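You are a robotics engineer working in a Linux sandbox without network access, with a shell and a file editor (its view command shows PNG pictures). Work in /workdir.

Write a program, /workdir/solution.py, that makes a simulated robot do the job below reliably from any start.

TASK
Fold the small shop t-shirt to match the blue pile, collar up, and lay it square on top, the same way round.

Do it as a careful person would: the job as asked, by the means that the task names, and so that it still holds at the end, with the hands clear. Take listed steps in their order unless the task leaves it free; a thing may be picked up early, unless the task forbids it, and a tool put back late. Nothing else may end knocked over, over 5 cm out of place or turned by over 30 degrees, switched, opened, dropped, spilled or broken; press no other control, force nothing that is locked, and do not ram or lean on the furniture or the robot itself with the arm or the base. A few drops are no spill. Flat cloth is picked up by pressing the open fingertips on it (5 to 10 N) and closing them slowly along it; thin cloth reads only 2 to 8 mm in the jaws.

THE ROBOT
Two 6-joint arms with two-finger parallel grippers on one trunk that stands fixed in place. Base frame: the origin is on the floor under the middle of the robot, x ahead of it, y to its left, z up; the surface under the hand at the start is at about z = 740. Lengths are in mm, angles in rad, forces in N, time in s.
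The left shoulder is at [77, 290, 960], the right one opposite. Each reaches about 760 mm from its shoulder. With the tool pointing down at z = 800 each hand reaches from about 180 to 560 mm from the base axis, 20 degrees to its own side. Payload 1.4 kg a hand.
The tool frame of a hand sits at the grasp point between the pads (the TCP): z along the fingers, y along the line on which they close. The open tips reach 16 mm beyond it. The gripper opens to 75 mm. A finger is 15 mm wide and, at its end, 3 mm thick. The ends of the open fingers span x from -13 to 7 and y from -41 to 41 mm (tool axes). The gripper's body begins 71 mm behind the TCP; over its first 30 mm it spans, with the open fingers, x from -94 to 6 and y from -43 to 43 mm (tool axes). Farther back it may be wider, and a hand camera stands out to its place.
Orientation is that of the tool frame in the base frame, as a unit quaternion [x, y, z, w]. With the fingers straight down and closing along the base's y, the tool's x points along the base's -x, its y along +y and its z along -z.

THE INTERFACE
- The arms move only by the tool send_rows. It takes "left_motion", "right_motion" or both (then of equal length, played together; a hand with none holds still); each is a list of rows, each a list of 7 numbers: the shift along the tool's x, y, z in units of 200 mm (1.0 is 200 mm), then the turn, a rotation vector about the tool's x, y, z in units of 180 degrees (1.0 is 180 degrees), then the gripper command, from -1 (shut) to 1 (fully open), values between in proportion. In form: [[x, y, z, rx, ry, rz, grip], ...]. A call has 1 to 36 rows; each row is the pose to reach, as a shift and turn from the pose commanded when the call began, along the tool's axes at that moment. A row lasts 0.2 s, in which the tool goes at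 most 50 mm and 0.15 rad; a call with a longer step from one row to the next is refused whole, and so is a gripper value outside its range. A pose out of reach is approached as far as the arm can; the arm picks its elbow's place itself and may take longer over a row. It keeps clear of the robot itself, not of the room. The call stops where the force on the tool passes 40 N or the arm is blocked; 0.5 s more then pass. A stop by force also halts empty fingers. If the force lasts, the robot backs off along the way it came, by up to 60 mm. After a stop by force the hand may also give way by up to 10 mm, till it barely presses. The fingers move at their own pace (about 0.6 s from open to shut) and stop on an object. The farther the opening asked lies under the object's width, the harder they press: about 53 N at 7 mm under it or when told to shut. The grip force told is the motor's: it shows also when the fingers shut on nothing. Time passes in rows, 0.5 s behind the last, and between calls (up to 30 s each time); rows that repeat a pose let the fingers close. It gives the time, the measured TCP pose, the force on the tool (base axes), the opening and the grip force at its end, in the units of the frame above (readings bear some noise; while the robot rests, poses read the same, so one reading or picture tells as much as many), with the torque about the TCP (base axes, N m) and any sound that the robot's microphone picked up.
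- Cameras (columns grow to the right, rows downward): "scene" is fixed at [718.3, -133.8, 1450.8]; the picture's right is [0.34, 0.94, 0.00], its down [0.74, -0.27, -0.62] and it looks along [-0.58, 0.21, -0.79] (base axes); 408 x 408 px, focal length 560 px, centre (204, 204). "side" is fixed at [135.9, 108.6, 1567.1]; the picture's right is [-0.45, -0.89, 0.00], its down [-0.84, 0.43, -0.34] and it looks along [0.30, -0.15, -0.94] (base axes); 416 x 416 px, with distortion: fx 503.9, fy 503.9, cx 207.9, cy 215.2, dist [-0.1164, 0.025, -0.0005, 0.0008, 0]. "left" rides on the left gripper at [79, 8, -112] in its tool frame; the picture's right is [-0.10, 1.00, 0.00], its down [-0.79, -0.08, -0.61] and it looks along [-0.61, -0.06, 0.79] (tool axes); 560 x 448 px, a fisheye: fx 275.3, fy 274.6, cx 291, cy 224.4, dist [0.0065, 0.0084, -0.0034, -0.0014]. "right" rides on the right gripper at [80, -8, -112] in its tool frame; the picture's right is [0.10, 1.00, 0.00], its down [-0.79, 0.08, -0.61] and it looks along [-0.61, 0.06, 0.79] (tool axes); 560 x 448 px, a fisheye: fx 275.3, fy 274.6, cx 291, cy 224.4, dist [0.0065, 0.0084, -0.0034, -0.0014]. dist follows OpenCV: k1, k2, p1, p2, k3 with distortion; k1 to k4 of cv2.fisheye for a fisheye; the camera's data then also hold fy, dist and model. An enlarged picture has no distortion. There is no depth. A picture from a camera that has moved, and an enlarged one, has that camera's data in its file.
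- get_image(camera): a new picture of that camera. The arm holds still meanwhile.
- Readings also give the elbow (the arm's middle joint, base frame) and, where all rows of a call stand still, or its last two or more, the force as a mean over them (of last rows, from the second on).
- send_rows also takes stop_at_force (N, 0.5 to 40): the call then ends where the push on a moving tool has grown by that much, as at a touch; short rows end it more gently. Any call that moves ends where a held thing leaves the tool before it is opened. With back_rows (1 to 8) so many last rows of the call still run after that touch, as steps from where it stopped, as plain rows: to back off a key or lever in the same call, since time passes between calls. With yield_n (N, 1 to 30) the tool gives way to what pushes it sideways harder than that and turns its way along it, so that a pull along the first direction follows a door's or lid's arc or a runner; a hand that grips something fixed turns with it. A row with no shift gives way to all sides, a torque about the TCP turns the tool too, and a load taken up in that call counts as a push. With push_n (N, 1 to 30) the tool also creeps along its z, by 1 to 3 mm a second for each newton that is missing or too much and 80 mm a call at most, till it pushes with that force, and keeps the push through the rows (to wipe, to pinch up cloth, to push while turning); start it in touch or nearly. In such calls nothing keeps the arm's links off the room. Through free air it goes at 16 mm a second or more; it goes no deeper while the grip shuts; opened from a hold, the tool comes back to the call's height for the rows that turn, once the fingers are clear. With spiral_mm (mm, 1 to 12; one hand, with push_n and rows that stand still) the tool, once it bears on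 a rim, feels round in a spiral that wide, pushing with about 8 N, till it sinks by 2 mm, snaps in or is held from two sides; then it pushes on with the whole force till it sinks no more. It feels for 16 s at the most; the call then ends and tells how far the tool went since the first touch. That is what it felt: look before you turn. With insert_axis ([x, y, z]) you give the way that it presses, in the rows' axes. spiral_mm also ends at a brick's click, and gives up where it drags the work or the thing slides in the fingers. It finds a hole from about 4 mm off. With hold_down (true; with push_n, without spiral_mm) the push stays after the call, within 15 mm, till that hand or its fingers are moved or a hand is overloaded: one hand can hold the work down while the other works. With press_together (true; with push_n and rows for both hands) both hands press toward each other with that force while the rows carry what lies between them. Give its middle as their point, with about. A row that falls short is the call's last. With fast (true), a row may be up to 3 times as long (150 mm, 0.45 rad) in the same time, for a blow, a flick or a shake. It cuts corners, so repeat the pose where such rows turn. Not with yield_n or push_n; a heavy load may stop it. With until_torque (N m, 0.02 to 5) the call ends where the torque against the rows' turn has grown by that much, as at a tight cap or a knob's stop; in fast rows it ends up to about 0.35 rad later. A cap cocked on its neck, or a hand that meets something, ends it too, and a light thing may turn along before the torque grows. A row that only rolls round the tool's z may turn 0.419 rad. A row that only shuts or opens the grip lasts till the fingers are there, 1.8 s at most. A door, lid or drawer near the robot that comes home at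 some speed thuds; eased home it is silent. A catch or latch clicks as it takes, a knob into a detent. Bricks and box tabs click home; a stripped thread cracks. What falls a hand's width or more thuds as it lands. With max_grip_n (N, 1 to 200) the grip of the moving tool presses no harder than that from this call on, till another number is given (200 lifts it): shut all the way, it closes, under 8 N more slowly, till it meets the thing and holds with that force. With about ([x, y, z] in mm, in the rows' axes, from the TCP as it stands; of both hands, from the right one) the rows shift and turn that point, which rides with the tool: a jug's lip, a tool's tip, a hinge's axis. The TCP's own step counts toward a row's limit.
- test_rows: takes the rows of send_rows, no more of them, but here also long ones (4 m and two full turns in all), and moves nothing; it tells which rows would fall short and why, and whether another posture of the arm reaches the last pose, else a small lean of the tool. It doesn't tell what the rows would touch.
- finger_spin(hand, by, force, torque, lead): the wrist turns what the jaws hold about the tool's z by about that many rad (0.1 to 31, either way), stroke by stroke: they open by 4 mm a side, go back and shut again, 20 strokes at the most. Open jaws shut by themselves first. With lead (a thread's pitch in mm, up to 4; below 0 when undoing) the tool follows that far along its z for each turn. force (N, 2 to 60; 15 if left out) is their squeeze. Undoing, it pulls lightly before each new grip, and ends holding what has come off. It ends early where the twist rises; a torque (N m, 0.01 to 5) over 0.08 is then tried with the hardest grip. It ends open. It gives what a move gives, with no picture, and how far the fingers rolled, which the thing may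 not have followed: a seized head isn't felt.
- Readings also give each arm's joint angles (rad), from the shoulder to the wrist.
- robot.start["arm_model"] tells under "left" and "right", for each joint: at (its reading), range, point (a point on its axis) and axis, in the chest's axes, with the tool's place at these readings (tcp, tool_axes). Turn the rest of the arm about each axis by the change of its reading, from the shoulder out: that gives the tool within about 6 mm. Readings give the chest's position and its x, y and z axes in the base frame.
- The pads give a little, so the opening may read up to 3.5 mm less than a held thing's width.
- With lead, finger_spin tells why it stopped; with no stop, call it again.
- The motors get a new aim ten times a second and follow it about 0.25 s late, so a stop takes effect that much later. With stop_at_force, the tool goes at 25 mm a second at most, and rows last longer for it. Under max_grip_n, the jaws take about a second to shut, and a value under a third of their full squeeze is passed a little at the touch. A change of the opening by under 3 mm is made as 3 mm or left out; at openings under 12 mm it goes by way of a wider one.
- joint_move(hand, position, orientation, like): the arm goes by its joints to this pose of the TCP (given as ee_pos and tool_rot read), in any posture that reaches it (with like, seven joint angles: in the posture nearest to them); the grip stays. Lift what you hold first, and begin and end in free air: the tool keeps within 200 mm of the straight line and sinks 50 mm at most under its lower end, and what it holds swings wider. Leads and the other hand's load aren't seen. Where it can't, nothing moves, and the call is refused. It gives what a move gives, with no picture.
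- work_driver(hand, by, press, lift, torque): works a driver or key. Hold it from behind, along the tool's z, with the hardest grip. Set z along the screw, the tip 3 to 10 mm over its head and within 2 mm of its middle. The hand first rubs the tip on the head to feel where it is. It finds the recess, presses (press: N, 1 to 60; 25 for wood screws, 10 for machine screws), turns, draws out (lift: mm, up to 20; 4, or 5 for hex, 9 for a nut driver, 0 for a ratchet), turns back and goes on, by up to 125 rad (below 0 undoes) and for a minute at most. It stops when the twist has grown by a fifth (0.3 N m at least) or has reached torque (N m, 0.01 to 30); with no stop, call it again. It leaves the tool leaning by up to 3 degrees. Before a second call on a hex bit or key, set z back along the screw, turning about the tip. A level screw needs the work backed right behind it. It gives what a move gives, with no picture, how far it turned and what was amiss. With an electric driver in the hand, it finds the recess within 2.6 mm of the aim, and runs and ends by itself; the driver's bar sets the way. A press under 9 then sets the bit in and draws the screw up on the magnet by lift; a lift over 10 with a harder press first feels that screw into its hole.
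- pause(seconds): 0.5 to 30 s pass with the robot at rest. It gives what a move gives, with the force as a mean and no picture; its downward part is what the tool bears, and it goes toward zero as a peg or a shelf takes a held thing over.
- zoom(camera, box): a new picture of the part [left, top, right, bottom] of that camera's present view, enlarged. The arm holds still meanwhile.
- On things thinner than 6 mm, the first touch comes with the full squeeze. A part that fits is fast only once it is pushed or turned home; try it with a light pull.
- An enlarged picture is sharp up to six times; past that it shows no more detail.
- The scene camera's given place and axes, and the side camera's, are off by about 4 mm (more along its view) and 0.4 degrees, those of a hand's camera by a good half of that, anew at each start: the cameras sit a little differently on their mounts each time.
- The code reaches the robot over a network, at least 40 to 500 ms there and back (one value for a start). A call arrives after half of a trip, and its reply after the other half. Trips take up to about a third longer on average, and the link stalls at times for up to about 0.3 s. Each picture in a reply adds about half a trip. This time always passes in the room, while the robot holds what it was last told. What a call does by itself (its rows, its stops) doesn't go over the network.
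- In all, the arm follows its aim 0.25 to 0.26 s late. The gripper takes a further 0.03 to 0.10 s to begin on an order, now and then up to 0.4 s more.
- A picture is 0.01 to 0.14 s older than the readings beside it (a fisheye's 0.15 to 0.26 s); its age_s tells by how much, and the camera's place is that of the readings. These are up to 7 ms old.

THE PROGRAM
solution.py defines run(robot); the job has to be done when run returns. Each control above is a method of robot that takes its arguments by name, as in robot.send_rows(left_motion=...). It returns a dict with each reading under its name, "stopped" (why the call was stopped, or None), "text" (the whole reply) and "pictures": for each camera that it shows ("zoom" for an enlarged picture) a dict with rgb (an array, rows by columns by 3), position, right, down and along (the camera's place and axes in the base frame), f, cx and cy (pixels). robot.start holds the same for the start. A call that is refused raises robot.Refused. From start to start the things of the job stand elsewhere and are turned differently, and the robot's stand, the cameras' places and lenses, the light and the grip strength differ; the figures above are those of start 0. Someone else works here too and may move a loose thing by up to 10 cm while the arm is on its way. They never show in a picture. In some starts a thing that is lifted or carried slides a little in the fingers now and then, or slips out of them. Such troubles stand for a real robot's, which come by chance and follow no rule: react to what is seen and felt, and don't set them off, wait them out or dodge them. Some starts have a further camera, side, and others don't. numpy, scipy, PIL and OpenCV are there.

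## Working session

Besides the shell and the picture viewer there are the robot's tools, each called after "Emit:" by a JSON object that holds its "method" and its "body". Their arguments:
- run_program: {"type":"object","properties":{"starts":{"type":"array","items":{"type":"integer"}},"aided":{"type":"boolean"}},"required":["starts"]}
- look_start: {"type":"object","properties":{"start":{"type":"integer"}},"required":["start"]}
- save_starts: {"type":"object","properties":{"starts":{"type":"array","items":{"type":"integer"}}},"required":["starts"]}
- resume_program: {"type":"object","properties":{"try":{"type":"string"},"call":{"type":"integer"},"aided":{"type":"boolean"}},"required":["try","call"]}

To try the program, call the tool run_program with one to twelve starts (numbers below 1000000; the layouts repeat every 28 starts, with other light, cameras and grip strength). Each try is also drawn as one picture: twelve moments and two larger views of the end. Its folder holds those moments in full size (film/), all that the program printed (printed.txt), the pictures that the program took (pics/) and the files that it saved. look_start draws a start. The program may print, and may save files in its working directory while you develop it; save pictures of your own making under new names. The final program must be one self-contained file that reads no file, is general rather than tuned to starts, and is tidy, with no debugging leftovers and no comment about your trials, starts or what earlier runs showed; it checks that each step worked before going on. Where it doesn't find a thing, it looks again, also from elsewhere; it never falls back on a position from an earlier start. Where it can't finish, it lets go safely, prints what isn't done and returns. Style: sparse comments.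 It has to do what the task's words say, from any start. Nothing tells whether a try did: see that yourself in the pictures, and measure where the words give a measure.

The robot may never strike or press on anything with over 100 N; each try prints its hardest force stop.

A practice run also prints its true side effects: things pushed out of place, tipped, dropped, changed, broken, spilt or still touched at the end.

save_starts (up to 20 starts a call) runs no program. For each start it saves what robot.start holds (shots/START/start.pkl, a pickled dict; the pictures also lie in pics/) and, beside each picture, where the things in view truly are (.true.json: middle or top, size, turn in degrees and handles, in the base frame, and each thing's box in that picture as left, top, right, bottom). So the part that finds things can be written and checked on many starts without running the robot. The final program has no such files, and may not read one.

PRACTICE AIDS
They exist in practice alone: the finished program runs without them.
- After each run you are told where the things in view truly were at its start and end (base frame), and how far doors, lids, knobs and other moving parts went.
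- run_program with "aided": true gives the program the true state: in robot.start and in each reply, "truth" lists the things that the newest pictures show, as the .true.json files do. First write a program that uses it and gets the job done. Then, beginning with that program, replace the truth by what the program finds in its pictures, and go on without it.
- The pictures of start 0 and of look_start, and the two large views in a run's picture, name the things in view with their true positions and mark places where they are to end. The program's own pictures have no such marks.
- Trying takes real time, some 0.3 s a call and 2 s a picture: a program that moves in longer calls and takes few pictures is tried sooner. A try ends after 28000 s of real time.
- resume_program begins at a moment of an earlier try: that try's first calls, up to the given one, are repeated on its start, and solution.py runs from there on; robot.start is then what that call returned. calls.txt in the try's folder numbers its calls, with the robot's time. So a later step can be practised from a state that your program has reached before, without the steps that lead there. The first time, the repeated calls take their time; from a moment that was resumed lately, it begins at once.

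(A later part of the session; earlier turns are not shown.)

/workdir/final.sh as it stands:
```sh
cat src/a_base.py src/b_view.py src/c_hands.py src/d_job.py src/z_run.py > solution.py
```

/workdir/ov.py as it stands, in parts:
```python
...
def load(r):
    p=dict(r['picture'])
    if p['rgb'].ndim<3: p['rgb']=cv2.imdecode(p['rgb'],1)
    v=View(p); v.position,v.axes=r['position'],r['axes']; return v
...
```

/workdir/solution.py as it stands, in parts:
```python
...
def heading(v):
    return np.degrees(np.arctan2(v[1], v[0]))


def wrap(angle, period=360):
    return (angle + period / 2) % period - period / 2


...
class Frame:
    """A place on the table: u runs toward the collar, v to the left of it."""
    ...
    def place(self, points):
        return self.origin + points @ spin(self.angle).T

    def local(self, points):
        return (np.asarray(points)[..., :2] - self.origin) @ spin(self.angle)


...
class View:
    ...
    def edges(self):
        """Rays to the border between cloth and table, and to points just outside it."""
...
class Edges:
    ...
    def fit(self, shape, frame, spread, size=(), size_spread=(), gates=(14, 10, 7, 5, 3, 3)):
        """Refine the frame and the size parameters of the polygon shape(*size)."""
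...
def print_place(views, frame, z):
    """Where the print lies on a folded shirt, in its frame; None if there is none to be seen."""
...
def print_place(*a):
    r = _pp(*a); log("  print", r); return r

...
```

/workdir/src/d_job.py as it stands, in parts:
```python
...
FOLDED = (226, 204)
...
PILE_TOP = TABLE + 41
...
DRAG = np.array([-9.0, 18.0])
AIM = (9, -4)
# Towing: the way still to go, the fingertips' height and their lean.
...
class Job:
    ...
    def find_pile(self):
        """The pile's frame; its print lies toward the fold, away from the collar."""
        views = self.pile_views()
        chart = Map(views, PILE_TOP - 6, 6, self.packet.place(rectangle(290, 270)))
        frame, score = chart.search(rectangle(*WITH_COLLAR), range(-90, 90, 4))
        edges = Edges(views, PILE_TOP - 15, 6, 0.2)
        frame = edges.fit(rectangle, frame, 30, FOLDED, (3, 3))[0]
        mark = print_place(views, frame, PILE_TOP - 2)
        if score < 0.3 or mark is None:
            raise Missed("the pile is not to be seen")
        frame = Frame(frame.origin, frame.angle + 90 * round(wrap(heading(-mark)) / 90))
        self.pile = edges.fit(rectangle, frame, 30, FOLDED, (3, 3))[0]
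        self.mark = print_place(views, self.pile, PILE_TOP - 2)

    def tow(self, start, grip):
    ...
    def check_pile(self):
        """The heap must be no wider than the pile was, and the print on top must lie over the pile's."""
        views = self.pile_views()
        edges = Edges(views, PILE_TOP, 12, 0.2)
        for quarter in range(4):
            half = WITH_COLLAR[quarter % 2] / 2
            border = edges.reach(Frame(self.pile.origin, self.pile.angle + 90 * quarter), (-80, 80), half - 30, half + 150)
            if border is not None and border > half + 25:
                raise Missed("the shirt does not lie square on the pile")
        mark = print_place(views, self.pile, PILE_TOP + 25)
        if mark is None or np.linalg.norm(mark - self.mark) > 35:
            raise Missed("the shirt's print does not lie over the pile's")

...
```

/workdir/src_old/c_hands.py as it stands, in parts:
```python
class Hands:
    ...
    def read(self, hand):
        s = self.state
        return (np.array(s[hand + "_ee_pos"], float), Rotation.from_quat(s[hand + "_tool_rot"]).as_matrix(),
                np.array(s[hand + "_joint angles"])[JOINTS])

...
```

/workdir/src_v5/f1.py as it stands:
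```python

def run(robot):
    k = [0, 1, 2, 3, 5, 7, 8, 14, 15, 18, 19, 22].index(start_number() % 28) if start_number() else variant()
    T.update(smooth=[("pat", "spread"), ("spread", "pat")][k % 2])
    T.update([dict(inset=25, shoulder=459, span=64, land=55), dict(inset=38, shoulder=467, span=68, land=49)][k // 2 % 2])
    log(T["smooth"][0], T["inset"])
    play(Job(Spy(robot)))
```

```bash
cd /workdir && cat src/dbg.py src/f1.py; cat sum.sh st.py tab2.py
```

```text
import os, pickle, time, traceback
np.set_printoptions(precision=1, suppress=True, linewidth=170)
T0 = time.time(); LOGF = open("log.txt", "w"); REC = []; TAG = ["start"]
def log(*a): print(*a, file=LOGF, flush=True)
def variant():
    if "VAR" in os.environ: return int(os.environ["VAR"])
    return int(os.path.basename(os.getcwd())[:3]) - int(open("/workdir/base.txt").read())
def start_number(): return int(os.getcwd().split("start")[1]) if "start" in os.getcwd() else 0
class Spy:
    def __init__(s, r): s.r = r; s.start = r.start; s.Refused = r.Refused; s.n = 0; s.truth = {}; s.note(r.start)
    def note(s, o):
        for t in o.get("truth") or []:
            s.truth["shirt" if "small" in t["name"] else "pile%d" % (t["centre"][2] > 760)] = t
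    def __getattr__(s, name):
        def call(**k):
            o = getattr(s.r, name)(**k); s.n += 1
            if o.get("pictures"): s.note(o)
            if o.get("stopped"): log("  !!", s.n, o["stopped"][:200])
            ex = [l for l in o["text"].split("\n") if l and not l.startswith(("left_", "right_", "time_s", "chest", "stopped", "taken", "pictures", "stops so far")) and "joints allow" not in l]
            if ex and name != "get_image": log("  >>", s.n, ex)
            return o
        return call
def fr(F): return None if F is None else f"({F.origin[0]:.0f},{F.origin[1]:.0f})@{F.angle:.1f}"
def show(H, tag, hs=HANDS):
    for h in hs:
        p, R = H.tip(h); g, G = H.aim(h); c = H.arms[h].tip(H.command[h])[0]
        log(f"  {tag} #{H.robot.n} t={H.state['time_s']:.0f}/{time.time()-T0:.0f} {h[0]} tip={p.round()} err={(p-g).round()} cmd={(c-p).round()} rerr={np.degrees(turn_between(G,R)).round()} F={np.array(H.state[h+'_contact_force']).round()} w={H.width(h)}")
def after(cls, name, f):
    old = getattr(cls, name)
    def new(s, *a, **k):
        try: r = old(s, *a, **k)
        except Exception as e: f(s, e, *a); raise
        f(s, r, *a); return r
    setattr(cls, name, new)
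def _view(H, v, cam, *_):
    if isinstance(v, Exception): return
    REC.append(dict(tag=TAG[0], cam=cam, picture={**v.picture, "rgb": cv2.imencode(".jpg", v.picture["rgb"], [1, 95])[1]}, view=v, n=H.robot.n, truth=dict(H.robot.truth)))
def dump():
    pickle.dump([{**{k: x for k, x in r.items() if k != "view"}, "position": r["view"].position, "axes": r["view"].axes} for r in REC], open("rec.pkl", "wb"))
after(Hands, "view", _view)
after(Hands, "press", lambda H, r, hs, *a: show(H, f"press {r or ''}", hs))
after(Job, "clear", lambda J, r: log("  CLEAR", r or ""))
after(Hands, "creep", lambda H, r, h, *a: log("  creep", (H.tip(h)[0] - H.aim(h)[0]).round(), r or ""))
_mi = Missed.__init__
def _init(s, *a): _mi(s, *a); log("  MISSED", str(a[0])[:120])
Missed.__init__ = _init
after(Hands, "settle", lambda H, r, hs, *a: TAG[0] == "11" and show(H, "settle", hs))
after(Hands, "close", lambda H, r, hs, *a: show(H, f"close {r or ''}", hs))
after(Hands, "slide", lambda H, r, p, *a: log("  slide", [(p[h][-1][0][:2].round(), (H.aim(h)[0] - p[h][-1][0])[:2].round()) for h in p]))
after(Job, "carry", lambda J, r, p, *a: show(J.hands, "carry", p))
after(Job, "refit", lambda J, r, v, o, F, spot, *a: log(f"  refit pic{len(REC)}", spot, F(*spot)[:2].round(), "->", r if isinstance(r, Exception) else f"{F.local(r[0](*spot)).round()-spot} {r[0].angle-F.angle:.1f} {r[1].round()}"))
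after(Map, "agreement", lambda M, r, *a: log(f"  agree {r:.2f}"))
after(Map, "search", lambda M, r, *a: log(f"  search {fr(r[0])} {r[1]:.2f}"))
after(Job, "find_packet", lambda J, r: log(f"  packet pic{len(REC)}", fr(J.packet), J.size))
_leg = Hands.leg
def leg(arm, start, tip, R, opening=None):
    s = arm.strain(np.array(tip, float), R)
    if s > 6: log("  strain", round(s, 1), np.array(tip).round(), "q", np.degrees(arm.solve(np.array(tip, float), R)).round())
    return _leg(arm, start, tip, R, opening)
Hands.leg = staticmethod(leg)
def save_state(J, k):
    pickle.dump(dict(n=J.hands.robot.n, err={h: J.arms[h].error for h in HANDS}, hands={a: getattr(J.hands, a) for a in ("command", "goal", "opening")},
                     job={a: (("F", x.origin, x.angle) if isinstance(x, Frame) else x) for a, x in J.__dict__.items() if a not in ("hands", "arms")}), open(f"state{k}.pkl", "wb"))
    if k == 0: pickle.dump(J.hands.robot.start, open("start.pkl", "wb"))
def load_state(robot, run, k):
    spy = Spy(robot); spy.start = {**pickle.load(open(f"/workdir/runs/{run}/start.pkl", "rb")), **{a: x for a, x in robot.start.items() if a != "pictures"}}
    J = Job(spy); d = pickle.load(open(f"/workdir/runs/{run}/state{k}.pkl", "rb"))
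    for h in HANDS: J.arms[h].error = d["err"][h]
    J.hands.__dict__.update(d["hands"])
    J.__dict__.update({a: Frame(*x[1:]) if isinstance(x, tuple) and x[0] == "F" else x for a, x in d["job"].items()})
    return J
def play(J, first=0, last=99):
    for k, (name, step, recover) in enumerate(J.steps()):
        if not first <= k <= last: continue
        TAG[0] = f"{k}"; log(f"== {k} {name}")
        try: J.attempt(step, recover)
        except Exception as e:
            log("FAILED", traceback.format_exc()[-400:]); print("failed", name, repr(e))
            if k == 12 and "shirt" in J.hands.robot.truth: log("   FINAL", final(J.hands.robot.truth)); save_state(J, k); dump(); return
            TAG[0] = "fail"; J.glance(*HANDS); J.clear(); J.look(J.hands.tip("left")[0] * [1, 0, 1]); dump(); return
        log(f"-- {k} call {J.hands.robot.n} t={J.hands.state['time_s']:.0f}/{time.time()-T0:.0f} pics {len(REC)} shirt", fr(J.shirt), "packet", fr(J.packet), "pile", fr(J.pile))
        t = J.hands.robot.truth.get("shirt")
        if t and 3 <= k <= 5: log("   truth", t["top_z"], J.shirt.local(np.array(t["own_corners"] + [t["neck"]])).round().ravel())
        if t and k == 12: log("   FINAL", final(J.hands.robot.truth))
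        save_state(J, k); dump()
def measure(t):
    """Truth of a folded shirt in its own frame."""
    c = np.array(t["corners"])[:, :2]; neck = np.array(t["neck"][:2]); mid = c.mean(0)
    m = (c + np.roll(c, -1, 0)) / 2; k = np.linalg.norm(m - neck, axis=1).argmin()
    a = heading(m[k] - m[k - 2]); F = Frame(mid, a)
    return F, f"true {fr(F)} size {np.linalg.norm(m[k]-m[k-2]):.0f}x{np.linalg.norm(m[k-1]-m[k-3]):.0f} neck {F.local(neck).round()} hem {F.local(np.array(t['own_corners'])[:2]).round().ravel()} z {t['centre'][2]:.0f} top {t['top_z']:.0f}"
after(Job, "find_packet", lambda J, r: "shirt" in J.hands.robot.truth and log("  ", measure(J.hands.robot.truth["shirt"])[1]))

def final(tr):
    t, p = tr["shirt"], tr["pile1"]; P = Frame(p["centre"], p["yaw"] + 90); F, txt = measure(t); c = P.local(np.array(t["corners"]))
    return f"pile {fr(P)} off {P.local(F.origin).round()} turn {wrap(F.angle - P.angle):.0f} u {c[:,0].min():.0f}..{c[:,0].max():.0f} v {c[:,1].min():.0f}..{c[:,1].max():.0f} {txt}"

after(Job, "scoop", lambda J, r, *a: log("  grip", r if isinstance(r, Exception) else r.round(), "size", J.size, "before", measure(J.hands.robot.truth["shirt"])[1] if "shirt" in J.hands.robot.truth else ""))
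after(Edges, "reach", lambda E, r, *a: log("  reach", r if r is None else round(r)))
_pp = print_place
def print_place(*a):
    r = _pp(*a); log("  print", r); return r

after(Job, "let_go", lambda J, r, *a: log("  let go", r or ""))

def run(robot):
    log("base")
    play(Job(Spy(robot)))
date; for d in runs/$1_*; do echo "${d##*t} $(head -1 $d/log.txt) $(grep -h '  grip' $d/log.txt | cut -c3-19)"; grep -h FINAL $d/log.txt | sed 's/.*off/    off/; s/true[^ ]* [^ ]*//; s/hem.*z/z/'; grep -h -E 'MISSED|FAILED|>>' $d/log.txt | grep -v 'left the tool' | cut -c1-120; done
# st.py RUN stage [starts]: overhead mosaics of a stage for all starts of a run
from ov import *
run,stage=sys.argv[1:3]; ims=[]; cols=4
for d in sorted(glob.glob(f'/workdir/runs/{run}_*')):
    n=d.split('start')[1]
    if sys.argv[3:] and n not in sys.argv[3:]: continue
    R=pickle.load(open(d+'/rec.pkl','rb')); name=os.path.basename(d)
    def of(tag): return [r for r in R if r['tag']==str(tag)]
    def hands(rs): return [load(r) for r in rs if r['cam'] in HANDS]
    try:
      if stage=='strip':
        im=orth(hands(of(5))[-2:],state(name,5)['shirt'],748,(-25,525,-140,140),1.0); cols=6
      elif stage=='side':
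        im=orth(hands(of(3))[-1:],state(name,3)['shirt'],748,(-25,525,-140,140),1.0); cols=6
      elif stage=='packet':
        im=orth(hands(of(9))[:2],state(name,7)['packet'],760,(-160,160,-150,150),.8)
      elif stage=='turned':
        im=orth(hands(of(9))[-2:],state(name,9)['packet'],760,(-160,160,-150,150),.8)
      elif stage[:3]=='end':
        p=R[-1]['truth']['pile1'] if 'pile1' in R[-1]['truth'] else None
        F=Frame(p['centre'],p['yaw']+90) if p else state(name,8)['pile']
        im=orth(hands(of(stage[3:] or 12)),F,795,(-170,170,-170,170),.85,0)
        cv2.rectangle(im,(int((170-107.5)/.85),int((170-122)/.85)),(int((170+107.5)/.85),int((170+122)/.85)),(0,255,255),1)
      else:
        tag,k=stage.split(':'); im=raw(of(tag)[int(k)],330)
    except Exception as e: print(n,repr(e)); im=np.zeros((50,50,3),np.uint8)
    ims.append(label(im,f'{n} L{int(n)%28} '+open(d+'/log.txt').readline().strip()[:40]))
sheet(ims,cols)
import re,glob,sys,numpy as np
np.set_printoptions(precision=0,suppress=True,linewidth=200)
rows=[]
for run in sys.argv[1:]:
  for d in sorted(glob.glob(f'runs/{run}_*')):
    t=open(d+'/log.txt').read()
    m=re.findall(r'size (\d+)x(\d+) neck \[([^\]]*)\] hem \[([^\]]*)\] z \d+ top (\d+)',t)
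    if 'FINAL' not in t: continue
    def f(x): 
        n=np.array(x[2].split(),float); h=np.array(x[3].split(),float); return [int(x[0]),int(x[1]),n[0]-(h[0]+h[2])/2,n[1],int(x[4])]
    g=re.findall(r'grip \[ *(-?\d+)\.? +(-?\d+)',t)[-1]
    o=re.search(r'off \[ *(-?\d+)\.? +(-?\d+)\.?\] turn (-?\d+)',t).groups()
    fit=re.findall(r'packet pic\d+ \S+ \[ *([\d.]+) +([\d.]+) *\]',t)
    r=np.r_[f(m[0]),f(m[-3]),f(m[-1]),np.array(g,float),np.array(o,float),np.array(fit[0],float),np.array(fit[-1],float)]; rows.append(r)
    print(d[-3:],r[:5],r[5:10],r[10:15],r[15:17],r[17:20],r[20:])
r=np.mean(rows,0); print('avg',r[:5],r[5:10],r[10:15],r[15:17],r[17:20],r[20:])
r=np.std(rows,0); print('std',r[:5],r[5:10],r[10:15],r[15:17],r[17:20],r[20:])
```

```bash
cd /workdir && sh sum.sh 059 && python3 tab2.py 059 && python3 st.py 059 end && grep -h "  print" runs/059_*/log.txt | paste - - - - - 
```

```text
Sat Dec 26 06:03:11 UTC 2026
588 base grip [-37. -65.] 
    off [-5. 10.] turn 3 u -114..106 v -98..116  size 203x204 neck [104.  -4.] z 795 top 823
589 base grip [-23. -72.] 
    off [ 2. -6.] turn -6 u -111..125 v -123..112  size 212x213 neck [111.   9.] z 793 top 815
591 base grip the fingers 
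grip [ 27. -65.] 
    off [5. 6.] turn -4 u -110..118 v -107..123  size 210x215 neck [102.  15.] z 794 top 823
  MISSED the fingers have no hold of the cloth
595 base grip [ -1. -72.] 
    off [2. 3.] turn -6 u -115..129 v -113..109  size 215x202 neck [101.  -6.] z 795 top 823
596 base grip [ -8. -60.] 
    off [4. 4.] turn 1 u -104..112 v -99..103  size 211x192 neck [105. -20.] z 796 top 824
  MISSED the shirt's print does not lie over the pile's
  MISSED the shirt's print does not lie over the pile's
  MISSED the shirt's print does not lie over the pile's
FAILED Traceback (most recent call last):
602 base grip [-40. -63.] 
    off [ 4. 13.] turn -2 u -109..127 v -103..125  size 206x223 neck [106. -13.] z 794 top 822
603 base grip [ -2. -70.] 
    off [10.  1.] turn -7 u -102..135 v -122..115  size 212x211 neck [109.  -8.] z 794 top 821
607 base grip [ 24. -66.] 
    off [4. 6.] turn -3 u -106..119 v -106..117  size 219x212 neck [107. -13.] z 793 top 827
610 base grip [-16. -62.] 
    off [ 5. -1.] turn -1 u -105..123 v -104..100  size 216x200 neck [104.  -6.] z 795 top 822
612 base grip [-22. -61.] 
    off [-6. -1.] turn 2 u -117..109 v -101..101  size 205x196 neck [93. -7.] z 797 top 825
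613 base grip [ 20. -62.] 
    off [10.  8.] turn 2 u -109..136 v -88..112  size 221x192 neck [112.  -4.] z 793 top 816
  MISSED the shirt's print does not lie over the pile's
  MISSED the shirt's print does not lie over the pile's
  MISSED the shirt's print does not lie over the pile's
FAILED Traceback (most recent call last):
615 base grip [ 22. -65.] 
    off [-1.  5.] turn 2 u -120..99 v -107..122  size 192x216 neck [101. -14.] z 796 top 824
588 [212. 207.   6.   1. 783.] [206. 218.   9.   2. 775.] [203. 204.   8.  -4. 823.] [-37. -65.] [-5. 10.  3.] [229. 219. 229. 220.]
589 [218. 205.   7.  17. 777.] [214. 212.  10.   7. 772.] [212. 213.  10.   9. 815.] [-23. -72.] [ 2. -6. -6.] [230. 210. 228. 214.]
591 [220. 206.  -3.  14. 786.] [213. 205.  -6.  21. 783.] [210. 215.  -2.  15. 823.] [ 27. -65.] [ 5.  6. -4.] [234. 214. 233. 210.]
595 [228. 209. -10.  14. 781.] [227. 204.  -7.  19. 776.] [215. 202.  -4.  -6. 823.] [ -1. -72.] [ 2.  3. -6.] [233. 217. 228. 216.]
596 [221. 187.  12.  -9. 783.] [216. 186.  20.  -6. 775.] [211. 192.  20. -20. 824.] [ -8. -60.] [4. 4. 1.] [229. 202. 222. 197.]
602 [228. 212. -10.   1. 781.] [222. 215.  -4.  -9. 773.] [206. 223.   8. -13. 822.] [-40. -63.] [ 4. 13. -2.] [232. 225. 234. 221.]
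603 [222. 198.   0.   4. 781.] [222. 199.   0.  -6. 776.] [212. 211.  -0.  -8. 821.] [ -2. -70.] [10.  1. -7.] [233. 206. 227. 205.]
607 [221. 223. -10.  10. 780.] [225. 224.  -9.  -2. 775.] [219. 212.  -9. -13. 827.] [ 24. -66.] [ 4.  6. -3.] [234. 225. 239. 227.]
610 [222. 192.   6.  -8. 776.] [224. 187.  11.  -0. 774.] [216. 200.   2.  -6. 822.] [-16. -62.] [ 5. -1. -1.] [233. 200. 228. 204.]
612 [224. 199. -10.   1. 783.] [228. 191.  -8.   7. 780.] [205. 196.   6.  -7. 825.] [-22. -61.] [-6. -1.  2.] [233. 204. 232. 205.]
613 [227. 182. -27. -15. 798.] [225. 180.  18.  -1. 774.] [221. 192.  14.  -4. 816.] [ 20. -62.] [10.  8.  2.] [222. 197. 230. 198.]
615 [222. 206.  -8.   6. 784.] [225. 210.  -5. -11. 774.] [192. 216.  -3. -14. 824.] [ 22. -65.] [-1.  5.  2.] [230. 218. 235. 221.]
avg [222. 202.  -4.   3. 783.] [221. 203.   3.   2. 776.] [210. 206.   4.  -6. 822.] [ -5. -65.] [ 3.  4. -2.] [231. 211. 230. 212.]
std [ 4. 11. 10. 10.  5.] [ 6. 13. 10. 10.  3.] [ 8. 10.  8.  9.  3.] [23.  4.] [5. 5. 3.] [3. 9. 4. 9.]
  print [-57.5   3.2]	  print [-57.3   3.2]	  print [-57.3   0.8]	  print [-57.1   1.2]	  print [-35.9  -8.9]
  print [-62.9   2.9]	  print [-62.3   2.5]	  print [-63.5   0.4]	  print [-63.4   0.9]	  print [-41.4  -0.9]
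  print [-59.1  11. ]	  print [-58.6  11.2]	  print [-57.4  10.9]	  print [-57.2  10.7]	  print [-46.7  11. ]
  print [-62.2   2.1]	  print [-61.8   2. ]	  print [-59.6   4. ]	  print [-58.7   3.9]	  print [-38.7  -6.9]
  print [-60.7   4.1]	  print [-60.7   4.1]	  print [-57.4   4.2]	  print [-57.5   4.1]	  print [-30.6 -19. ]
  print [-30.1 -22.9]	  print [-32.3 -21.6]	  print [-63.2   1.9]	  print [-63.2   2. ]	  print [-64.3   2.1]
  print [-64.3   2.1]	  print [-30.2  -1.4]	  print [-61.3   8.6]	  print [-61.1   9.2]	  print [-59.    7.6]
  print [-59.3   7.5]	  print [-36.3   4.2]	  print [-57.9   7.9]	  print [-58.5   8.2]	  print [-56.9   7.7]
  print [-56.6   8.5]	  print [-51.8  -1.6]	  print [-61.2   6. ]	  print [-60.8   6.2]	  print [-59.5   6.2]
  print [-59.9   5.7]	  print [-40.6 -12.2]	  print [-60.1   5.1]	  print [-59.2   5.6]	  print [-57.5   4.7]
  print [-57.3   5.5]	  print [-48.7 -19.7]	  print [-60.8  10.2]	  print [-60.8   9.9]	  print [-61.  13.]
  print [-61.9  11.6]	  print [-25.6   2.2]	  print [-24.3   0.1]	  print [-20.8  -4.2]	  print [-62.8   7.6]
  print [-62.9   7.6]	  print [-59.7   9.9]	  print [-59.7   8.7]	  print [-55.9  -4.7]	
```

View /workdir/v/t.png

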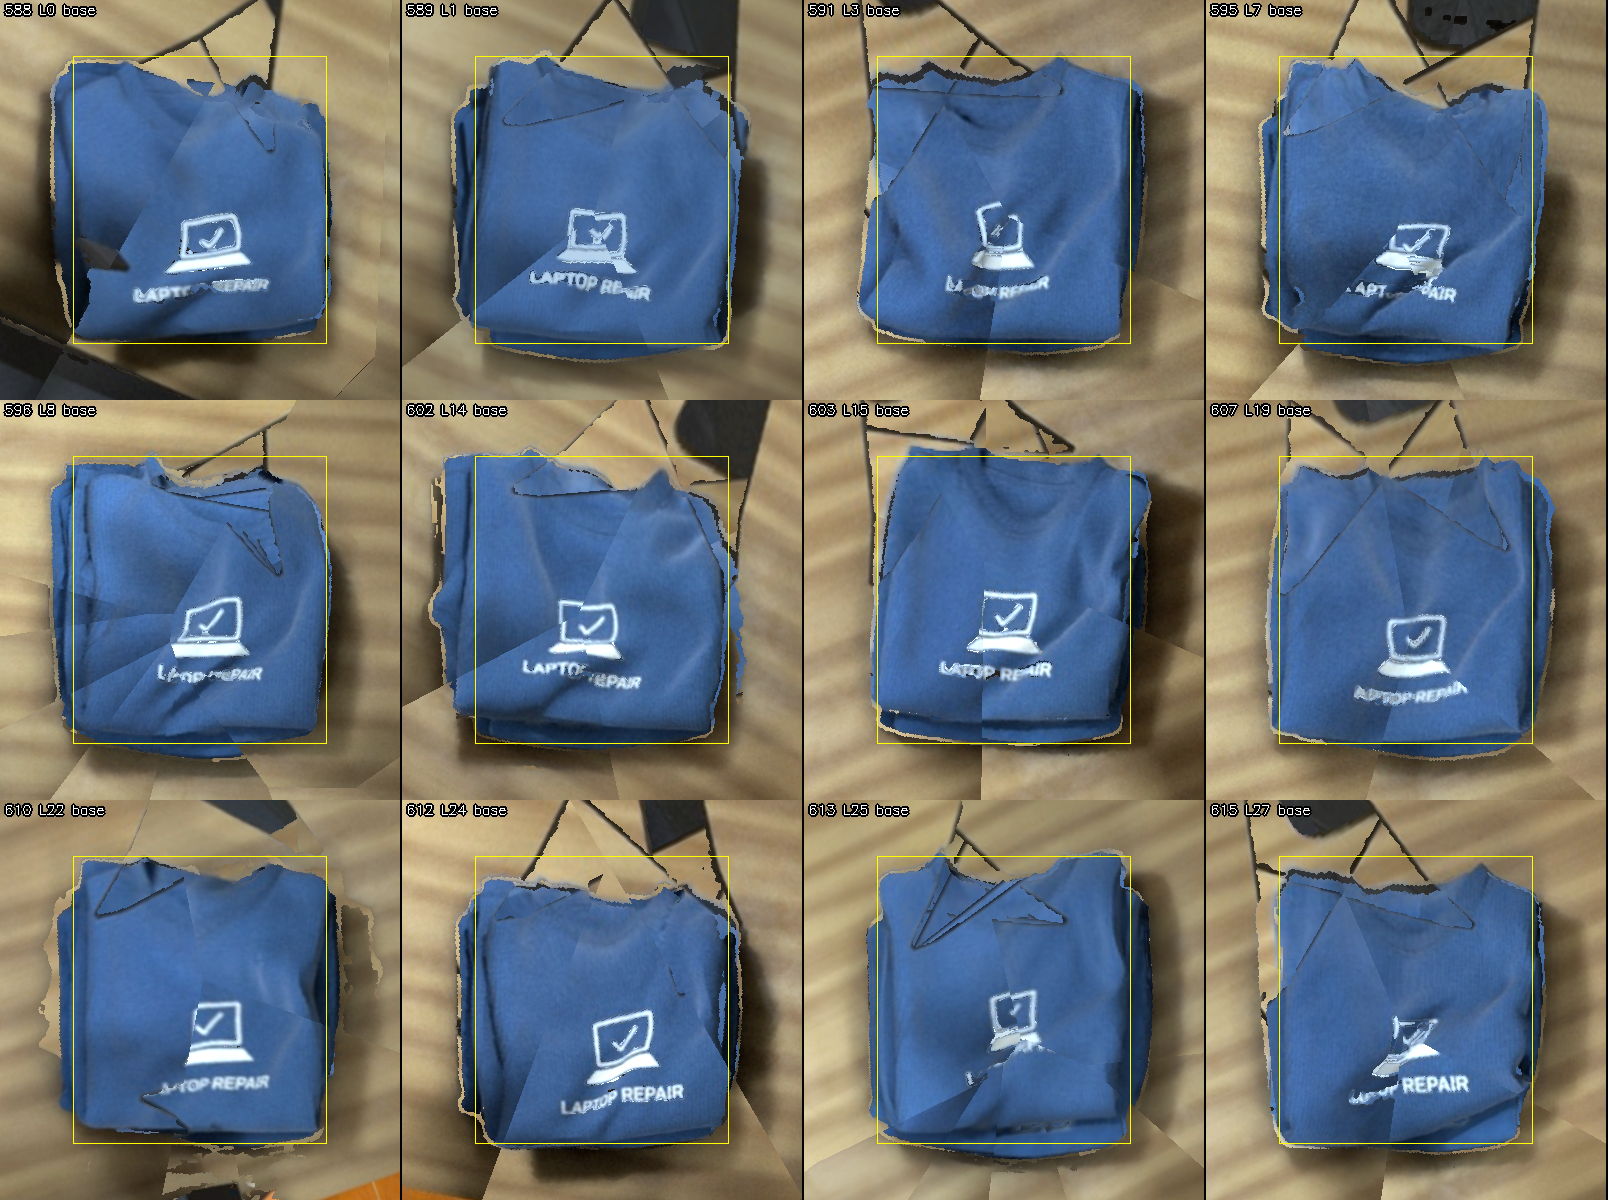

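```bash
cd /workdir && python3 - <<'E'
import pickle,glob
for d in sorted(glob.glob('runs/059_*'))[:12]:
    R=pickle.load(open(d+'/rec.pkl','rb'))
    t=R[-1]['truth']
    if d.endswith('588'):
        for k,v in t.items(): print(k,v)
    s=t['shirt']; print(d[-3:], {k:s[k] for k in s if k in('size','yaw','centre','top_z')})
E
ls runs/059_start588; cat runs/059_start588/printed.txt | head -30
```

```text
shirt {'name': 'small shop t-shirt', 'centre': [308.0, -362.0, 795.0], 'corners': [[172.0, -312.0, 799.0], [269.0, -494.0, 813.0], [434.0, -407.0, 783.0], [370.0, -215.0, 780.0]], 'top_z': 823.0, 'own_corners': [[391.0, -276.0, 792.0], [407.0, -362.0, 787.0], [357.0, -400.0, 804.0], [342.0, -372.0, 812.0]], 'lies_open': 0.27, 'neck': [406.0, -313.0, 787.0]}
pile1 {'name': 'folded blue t-shirt', 'centre': [320.0, -364.0, 771.0], 'size': [215.0, 244.0, 21.0], 'yaw': -66.0, 'tilt': 0, 'foot_top_z': [761.0, 781.0]}
pile0 {'name': 'red pack', 'centre': [413.0, 820.0, 751.0], 'size': [55.0, 36.0, 22.0], 'yaw': 0.0, 'tilt': 0, 'foot_top_z': [740.0, 762.0]}
588 {'centre': [308.0, -362.0, 795.0], 'top_z': 823.0}
589 {'centre': [427.0, -455.0, 793.0], 'top_z': 815.0}
591 {'centre': [461.0, -392.0, 794.0], 'top_z': 823.0}
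595 {'centre': [551.0, -401.0, 795.0], 'top_z': 823.0}
596 {'centre': [440.0, -536.0, 796.0], 'top_z': 824.0}
602 {'centre': [418.0, -457.0, 794.0], 'top_z': 822.0}
603 {'centre': [424.0, -406.0, 794.0], 'top_z': 821.0}
607 {'centre': [533.0, -433.0, 793.0], 'top_z': 827.0}
610 {'centre': [313.0, -456.0, 795.0], 'top_z': 822.0}
612 {'centre': [361.0, -384.0, 797.0], 'top_z': 825.0}
613 {'centre': [505.0, -423.0, 793.0], 'top_z': 816.0}
615 {'centre': [505.0, -412.0, 796.0], 'top_z': 824.0}
calls.txt
film
film.png
log.txt
pics
printed.txt
rec.pkl
solution.py
start.pkl
state0.pkl
state1.pkl
state10.pkl
state11.pkl
state12.pkl
state2.pkl
state3.pkl
state4.pkl
state5.pkl
state6.pkl
state7.pkl
state8.pkl
state9.pkl
```

```bash
cd /workdir && cp -r src src_v6 && python3 - <<'E'
p='src/d_job.py'; s=open(p).read()
s=s.replace("AIM = (9, -4)","AIM = (7, -6)")
s=s.replace("""        frame = Frame(frame.origin, frame.angle + 90 * round(wrap(heading(-mark)) / 90))
        self.pile = edges.fit(rectangle, frame, 30, FOLDED, (3, 3))[0]
        self.mark = print_place(views, self.pile, PILE_TOP - 2)
""","""        upright = Frame(frame.origin, frame.angle + 90 * round(wrap(heading(-mark)) / 90))
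        self.pile = edges.fit(rectangle, upright, 30, FOLDED, (3, 3))[0]
        self.mark = self.pile.local(frame.place(mark))
""")
s=s.replace("""        mark = print_place(views, self.pile, PILE_TOP + 25)
        if mark is None or np.linalg.norm(mark - self.mark) > 35:""","""        mark = print_place(views, self.pile, PILE_TOP + 25)
        if mark is None or np.linalg.norm(mark - self.mark) > 50:""")
open(p,'w').write(s)
E
sh final.sh && python3 -m py_compile solution.py && (python3 -m pyflakes solution.py 2>&1 | head); awk '{ if (length($0)>125) print FILENAME": "FNR": "length($0) }' solution.py; wc solution.py; grep -n "log(\|print(" solution.py; cat dryall.sh; sed -n 1,60p dry.py
```

```text
python3.13: No module named pyflakes
solution.py: 302: 128
solution.py: 325: 127
solution.py: 342: 129
solution.py: 359: 132
solution.py: 521: 130
solution.py: 558: 131
solution.py: 625: 126
solution.py: 804: 126
solution.py: 805: 147
solution.py: 855: 129
solution.py: 860: 137
solution.py: 919: 127
 1070  6850 53364 solution.py
1066:            print(f"Not done: could not {name}: {reason}.")
1070:    print("The shirt lies folded on the pile.")
cat /tmp/ls | tr ' ' '\n' | xargs -P2 -I{} sh -c 'python3 dry.py {} > /tmp/dry{}.txt 2>&1'; for s in $(cat /tmp/ls); do awk -v s=$s '/^==/{k=$2} />>|strain|FAILED|Error/{print s, k, $0}' /tmp/dry$s.txt | cut -c1-90 | awk '!($3=="strain" && $4<21)' | head -6; done
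# kinematic dry run: python3 dry.py START [VAR]
import sys,os,pickle,runpy,numpy as np
from scipy.spatial.transform import Rotation as Rot
os.makedirs(f'/tmp/dry{sys.argv[1]}',exist_ok=True); os.chdir(f'/tmp/dry{sys.argv[1]}')
os.environ["VAR"]=sys.argv[2] if len(sys.argv)>2 else "0"
G=runpy.run_path('/workdir/solution.py')
s0=pickle.load(open(f'/workdir/shots/{sys.argv[1]}/start.pkl','rb'))
BODY=np.array([[x,y,z] for x in(-94,6) for y in(-55,55) for z in(-71,-101)]+[[95,y,z] for y in(-20,20) for z in(-100,-130)]+[[x,y,-190] for x in(-84,-4) for y in(-40,40)],float)
class R:
    class Refused(Exception): pass
    def __init__(s):
        s.start=s0; s.arms={h:G['Arm'](h,s0) for h in G['HANDS']}; s.t=0; s.free=False
        s.q={h:np.array(s0[h+'_joint angles'])[G['JOINTS']] for h in s.arms}; s.w={h:75 for h in s.arms}
    def send_rows(s,**k):
        txt=[]
        base={h:s.arms[h].forward(s.q[h])[:2] for h in s.arms}
        n=len(k.get('left_motion') or k.get('right_motion')); assert n<=36
        for i in range(n):
          pts={}
          for h,a in s.arms.items():
            if h+'_motion' in k:
                r=np.array(k[h+'_motion'][i]); P,Q=base[h]; p,q=P+Q@r[:3]*200,Q@G['turn'](r[3:6]*np.pi)
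                p0,q0=a.forward(s.q[h])[:2]
                if np.linalg.norm(p-p0)>50 or np.linalg.norm(G['turn_between'](q0,q))>.15: raise s.Refused(f'step {p-p0} {G["turn_between"](q0,q)}')
                s.q[h]=a.solve(p+q@G['TIP'],q,s.q[h]); s.w[h]=(r[6]+1)*37.5
            P,Q,_,J=a.forward(s.q[h]); B=np.vstack([P+BODY@Q.T]); pts[h]=np.vstack([B,J[3:]])
            if B[:,2].min()<752: txt.append(f'LOW {h} {B[:,2].min():.0f}')
            if np.linalg.norm((P+Q@[80,0,-112])[:2]-a.base)<120: txt.append(f'BASE {h} {np.linalg.norm((P+Q@[80,0,-112])[:2]-a.base):.0f}')
            if ((B[:,0]<168)&(B[:,2]<862)).any(): txt.append(f'BEAM {h}')
          d=np.linalg.norm(pts['left'][:,None]-pts['right'],axis=2).min()
          if d<35 and len(k)>1 and 'push_n' not in k: txt.append(f'NEAR {d:.0f}')
        s.t+=.2*n+.6
        o=dict(stopped=None,text='\n'.join(txt[:1]+txt[-1:]),time_s=s.t)
        for h,a in s.arms.items():
            p,r,_=a.tip(s.q[h]); floor=744+abs(r[2,1])*s.w[h]/2; q=s.q[h] if p[2]>floor else a.solve(np.r_[p[:2],floor],r,s.q[h])
            o[h+'_joint angles']=np.insert(q,2,0).tolist(); o[h+'_width']=max(s.w[h],6.5*(not s.free)); o[h+'_contact_force']=[0,0,max(0,(floor-p[2])*.7)]
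        return o
    def joint_move(s,hand,**k): return s.send_rows(**{hand+'_motion':[[0,0,0,0,0,0,0]]})
    def get_image(s,camera): return dict(pictures={camera:s0['pictures'][camera]},text='')
J=G['Job']; Frame=G['Frame']; log=G['log']
import json
th=json.load(open(f'/workdir/shots/{sys.argv[1]}/pics/000_scene.true.json'))['things']
L=pickle.load(open('/workdir/layouts.pkl','rb'))[int(sys.argv[1])%28]
def survey(s):
    s.shirt=Frame(L['hem'],L['A']); s.pile=Frame(L['pile'],L['P']); s.halves=dict.fromkeys(G['HANDS'],G['Shirt'].TYPICAL); s.nearest=s.shirt.place(s.outline())[:,0].min()-20
J.survey=survey
_lg=J.let_go
def lg(s,*a): s.hands.robot.r.free=True; _lg(s,*a); s.hands.robot.r.free=False
J.let_go=lg
J.find_shirt=lambda s:s.look(s.shirt(250,0))
J.confirm=lambda s,h,sh,a:(s.halves.update({h:sh}),s.find_shirt())
J.check_pile=lambda s:s.pile_views()
def fp(s): s.look(s.packet(0,0)); s.size=np.array([230,212.])
J.find_packet=fp
J.refit=lambda s,v,o,F,sp,w,r=0,size=():(F,np.array(size,float))
def fpile(s):
    for side in (110,180,-90): s.alone("right", s.lookout("right", s.pile(0, 0), side, 930))
J.find_pile=fpile
class V:
    picture=dict(rgb=np.zeros((2,2,3),np.uint8)); position=axes=0
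```

```bash
cd /workdir && awk '{ if (length($0)>120) print FNR": "$0 }' solution.py; python3 - <<'E'
import ast,re
src=open('/workdir/solution.py').read()
t=ast.parse(src)
names=set()
for n in ast.walk(t):
    if isinstance(n,(ast.FunctionDef,ast.ClassDef)): names.add(n.name)
for n in t.body:
    if isinstance(n,ast.Assign):
        for x in ast.walk(n.targets[0]):
            if isinstance(x,ast.Name): names.add(x.id)
for n in sorted(names):
    c=len(re.findall(r'\b'+n+r'\b',src))
    if c<2: print('unused',n)
E
```

```text
100:     PRIOR = np.array([0.008, 0.012, 0.025, 0.05, 0.035, 0.05] + [0.03] * 3 + [3] * 3 + [0.02] * 3 + [0.005] * 3 + [5] * 3)
168:         """The most upright attitude that reaches the tip; close to the trunk it tilts back, to keep the camera off it."""
265:         """Border points on the plane z, their outward normals, the slope of the sight along these, and a pixel's size."""
301:         band = cv2.morphologyEx(np.uint8(inside), cv2.MORPH_GRADIENT, np.ones((int(35 / self.cell) * 2 + 1,) * 2, np.uint8))
302:         votes = (self.votes * (2 * inside - 1))[(band > 0) & (np.linalg.norm(self.points[..., :2] - spot[:2], axis=2) < radius)]
324:         points, normals, slope, blur = (np.concatenate(part) for part in zip(*(v.ground_edges(z + radius) for v in views)))
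325:         keep = (slope > least_slope) & (slope < 2.5) & (blur < 8) & (np.linalg.norm(points[:, :2] - spot[:2], axis=1) < within)
342:             x = x - np.linalg.solve(J * weight @ J.T + np.diag(prior ** -2.0), J * weight @ misses[0] + (x - start) / prior ** 2)
348:         keep = (self.normals @ spin(frame.angle)[:, 0] > 0.5) & (u > near) & (u < far) & (v > min(span)) & (v < max(span))
359:     TYPICAL = np.array([(0, 182), (294, 183), (279, 219), (383, 283), (452, 168), (490, 70), (503, 56), (490, 35), (485, 0)], float)
521:         self.state = self.robot.joint_move(hand=hand, position=P.tolist(), orientation=Rotation.from_matrix(R).as_quat().tolist(),
558:             self.send({h: [(self.command[h] + np.clip(self.goal[h] - self.joints(h), -0.03, 0.03), self.opening[h])] for h in off})
567:         """Sink in steps till each hand bears on what lies under it, by its force or by how far the arm has given way."""
601:                 rows[hand] = [(self.shifted(hand, step * t, swing * t), self.opening[hand]) for t in (0.25, 0.5, 0.75, 1)]
625: TUCKED = np.array([(0, 98), (277, 152), (257, 186), (350, 265), (440, 164), (490, 70), (503, 56), (490, 35), (485, 0)], float)
634: # In the folded shirt's frame: the point that trails right behind the grip when it is towed, and where its middle is aimed.
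804:         clearance = np.clip((arm.distance(b) - 665) / 2, 0, 30)  # far out the hand lies so flat that its body nears the table
805:         self.carry({hand: [(at_height(a + (b - a) * (1 - np.cos(np.pi * t)) / 2, TABLE + 6 + clearance * t + apex * abs(np.sin(np.pi * t)) ** 1.3),
855:         self.pinch({h: (S(SHOULDER, (width - INSET) * SIDE[h]), sideways(h, S.angle, 35)) for h, width in zip(HANDS, widths)}, 8)
860:             self.carry(abreast(F, apart, (u + 5, 60, 15), (max(u + 20, (u + 320) / 2), 150, 25), (332, 228, 35), (328, 203, 30)), rest=1)
913:         """The frames that the packet passes when towed by the grip from start onto the pile, and the cost of that way."""
917:         knots = np.array([start(*axle), start(*axle - 0.3 * span * trail), P(*axle + 0.35 * span * trail), P(*axle)])[:, :2]
919:         angles = wrap(heading((np.c_[(1 - t) ** 2, 2 * t * (1 - t), t * t] @ np.diff(knots, axis=0)).T) + 180 - heading(trail))
964:         """Slip one finger under the packet's right side and shut the other on it; where it is then held, in its frame."""
1005:         H.follow({hand: [self.arms[hand].easy(away, P.angle), (*self.arms[hand].easy(away + 90 * UP, P.angle), 50)]}, 100)
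1013:             border = edges.reach(Frame(self.pile.origin, self.pile.angle + 90 * quarter), (-80, 80), half - 30, half + 150)
unused __call__
unused run
```

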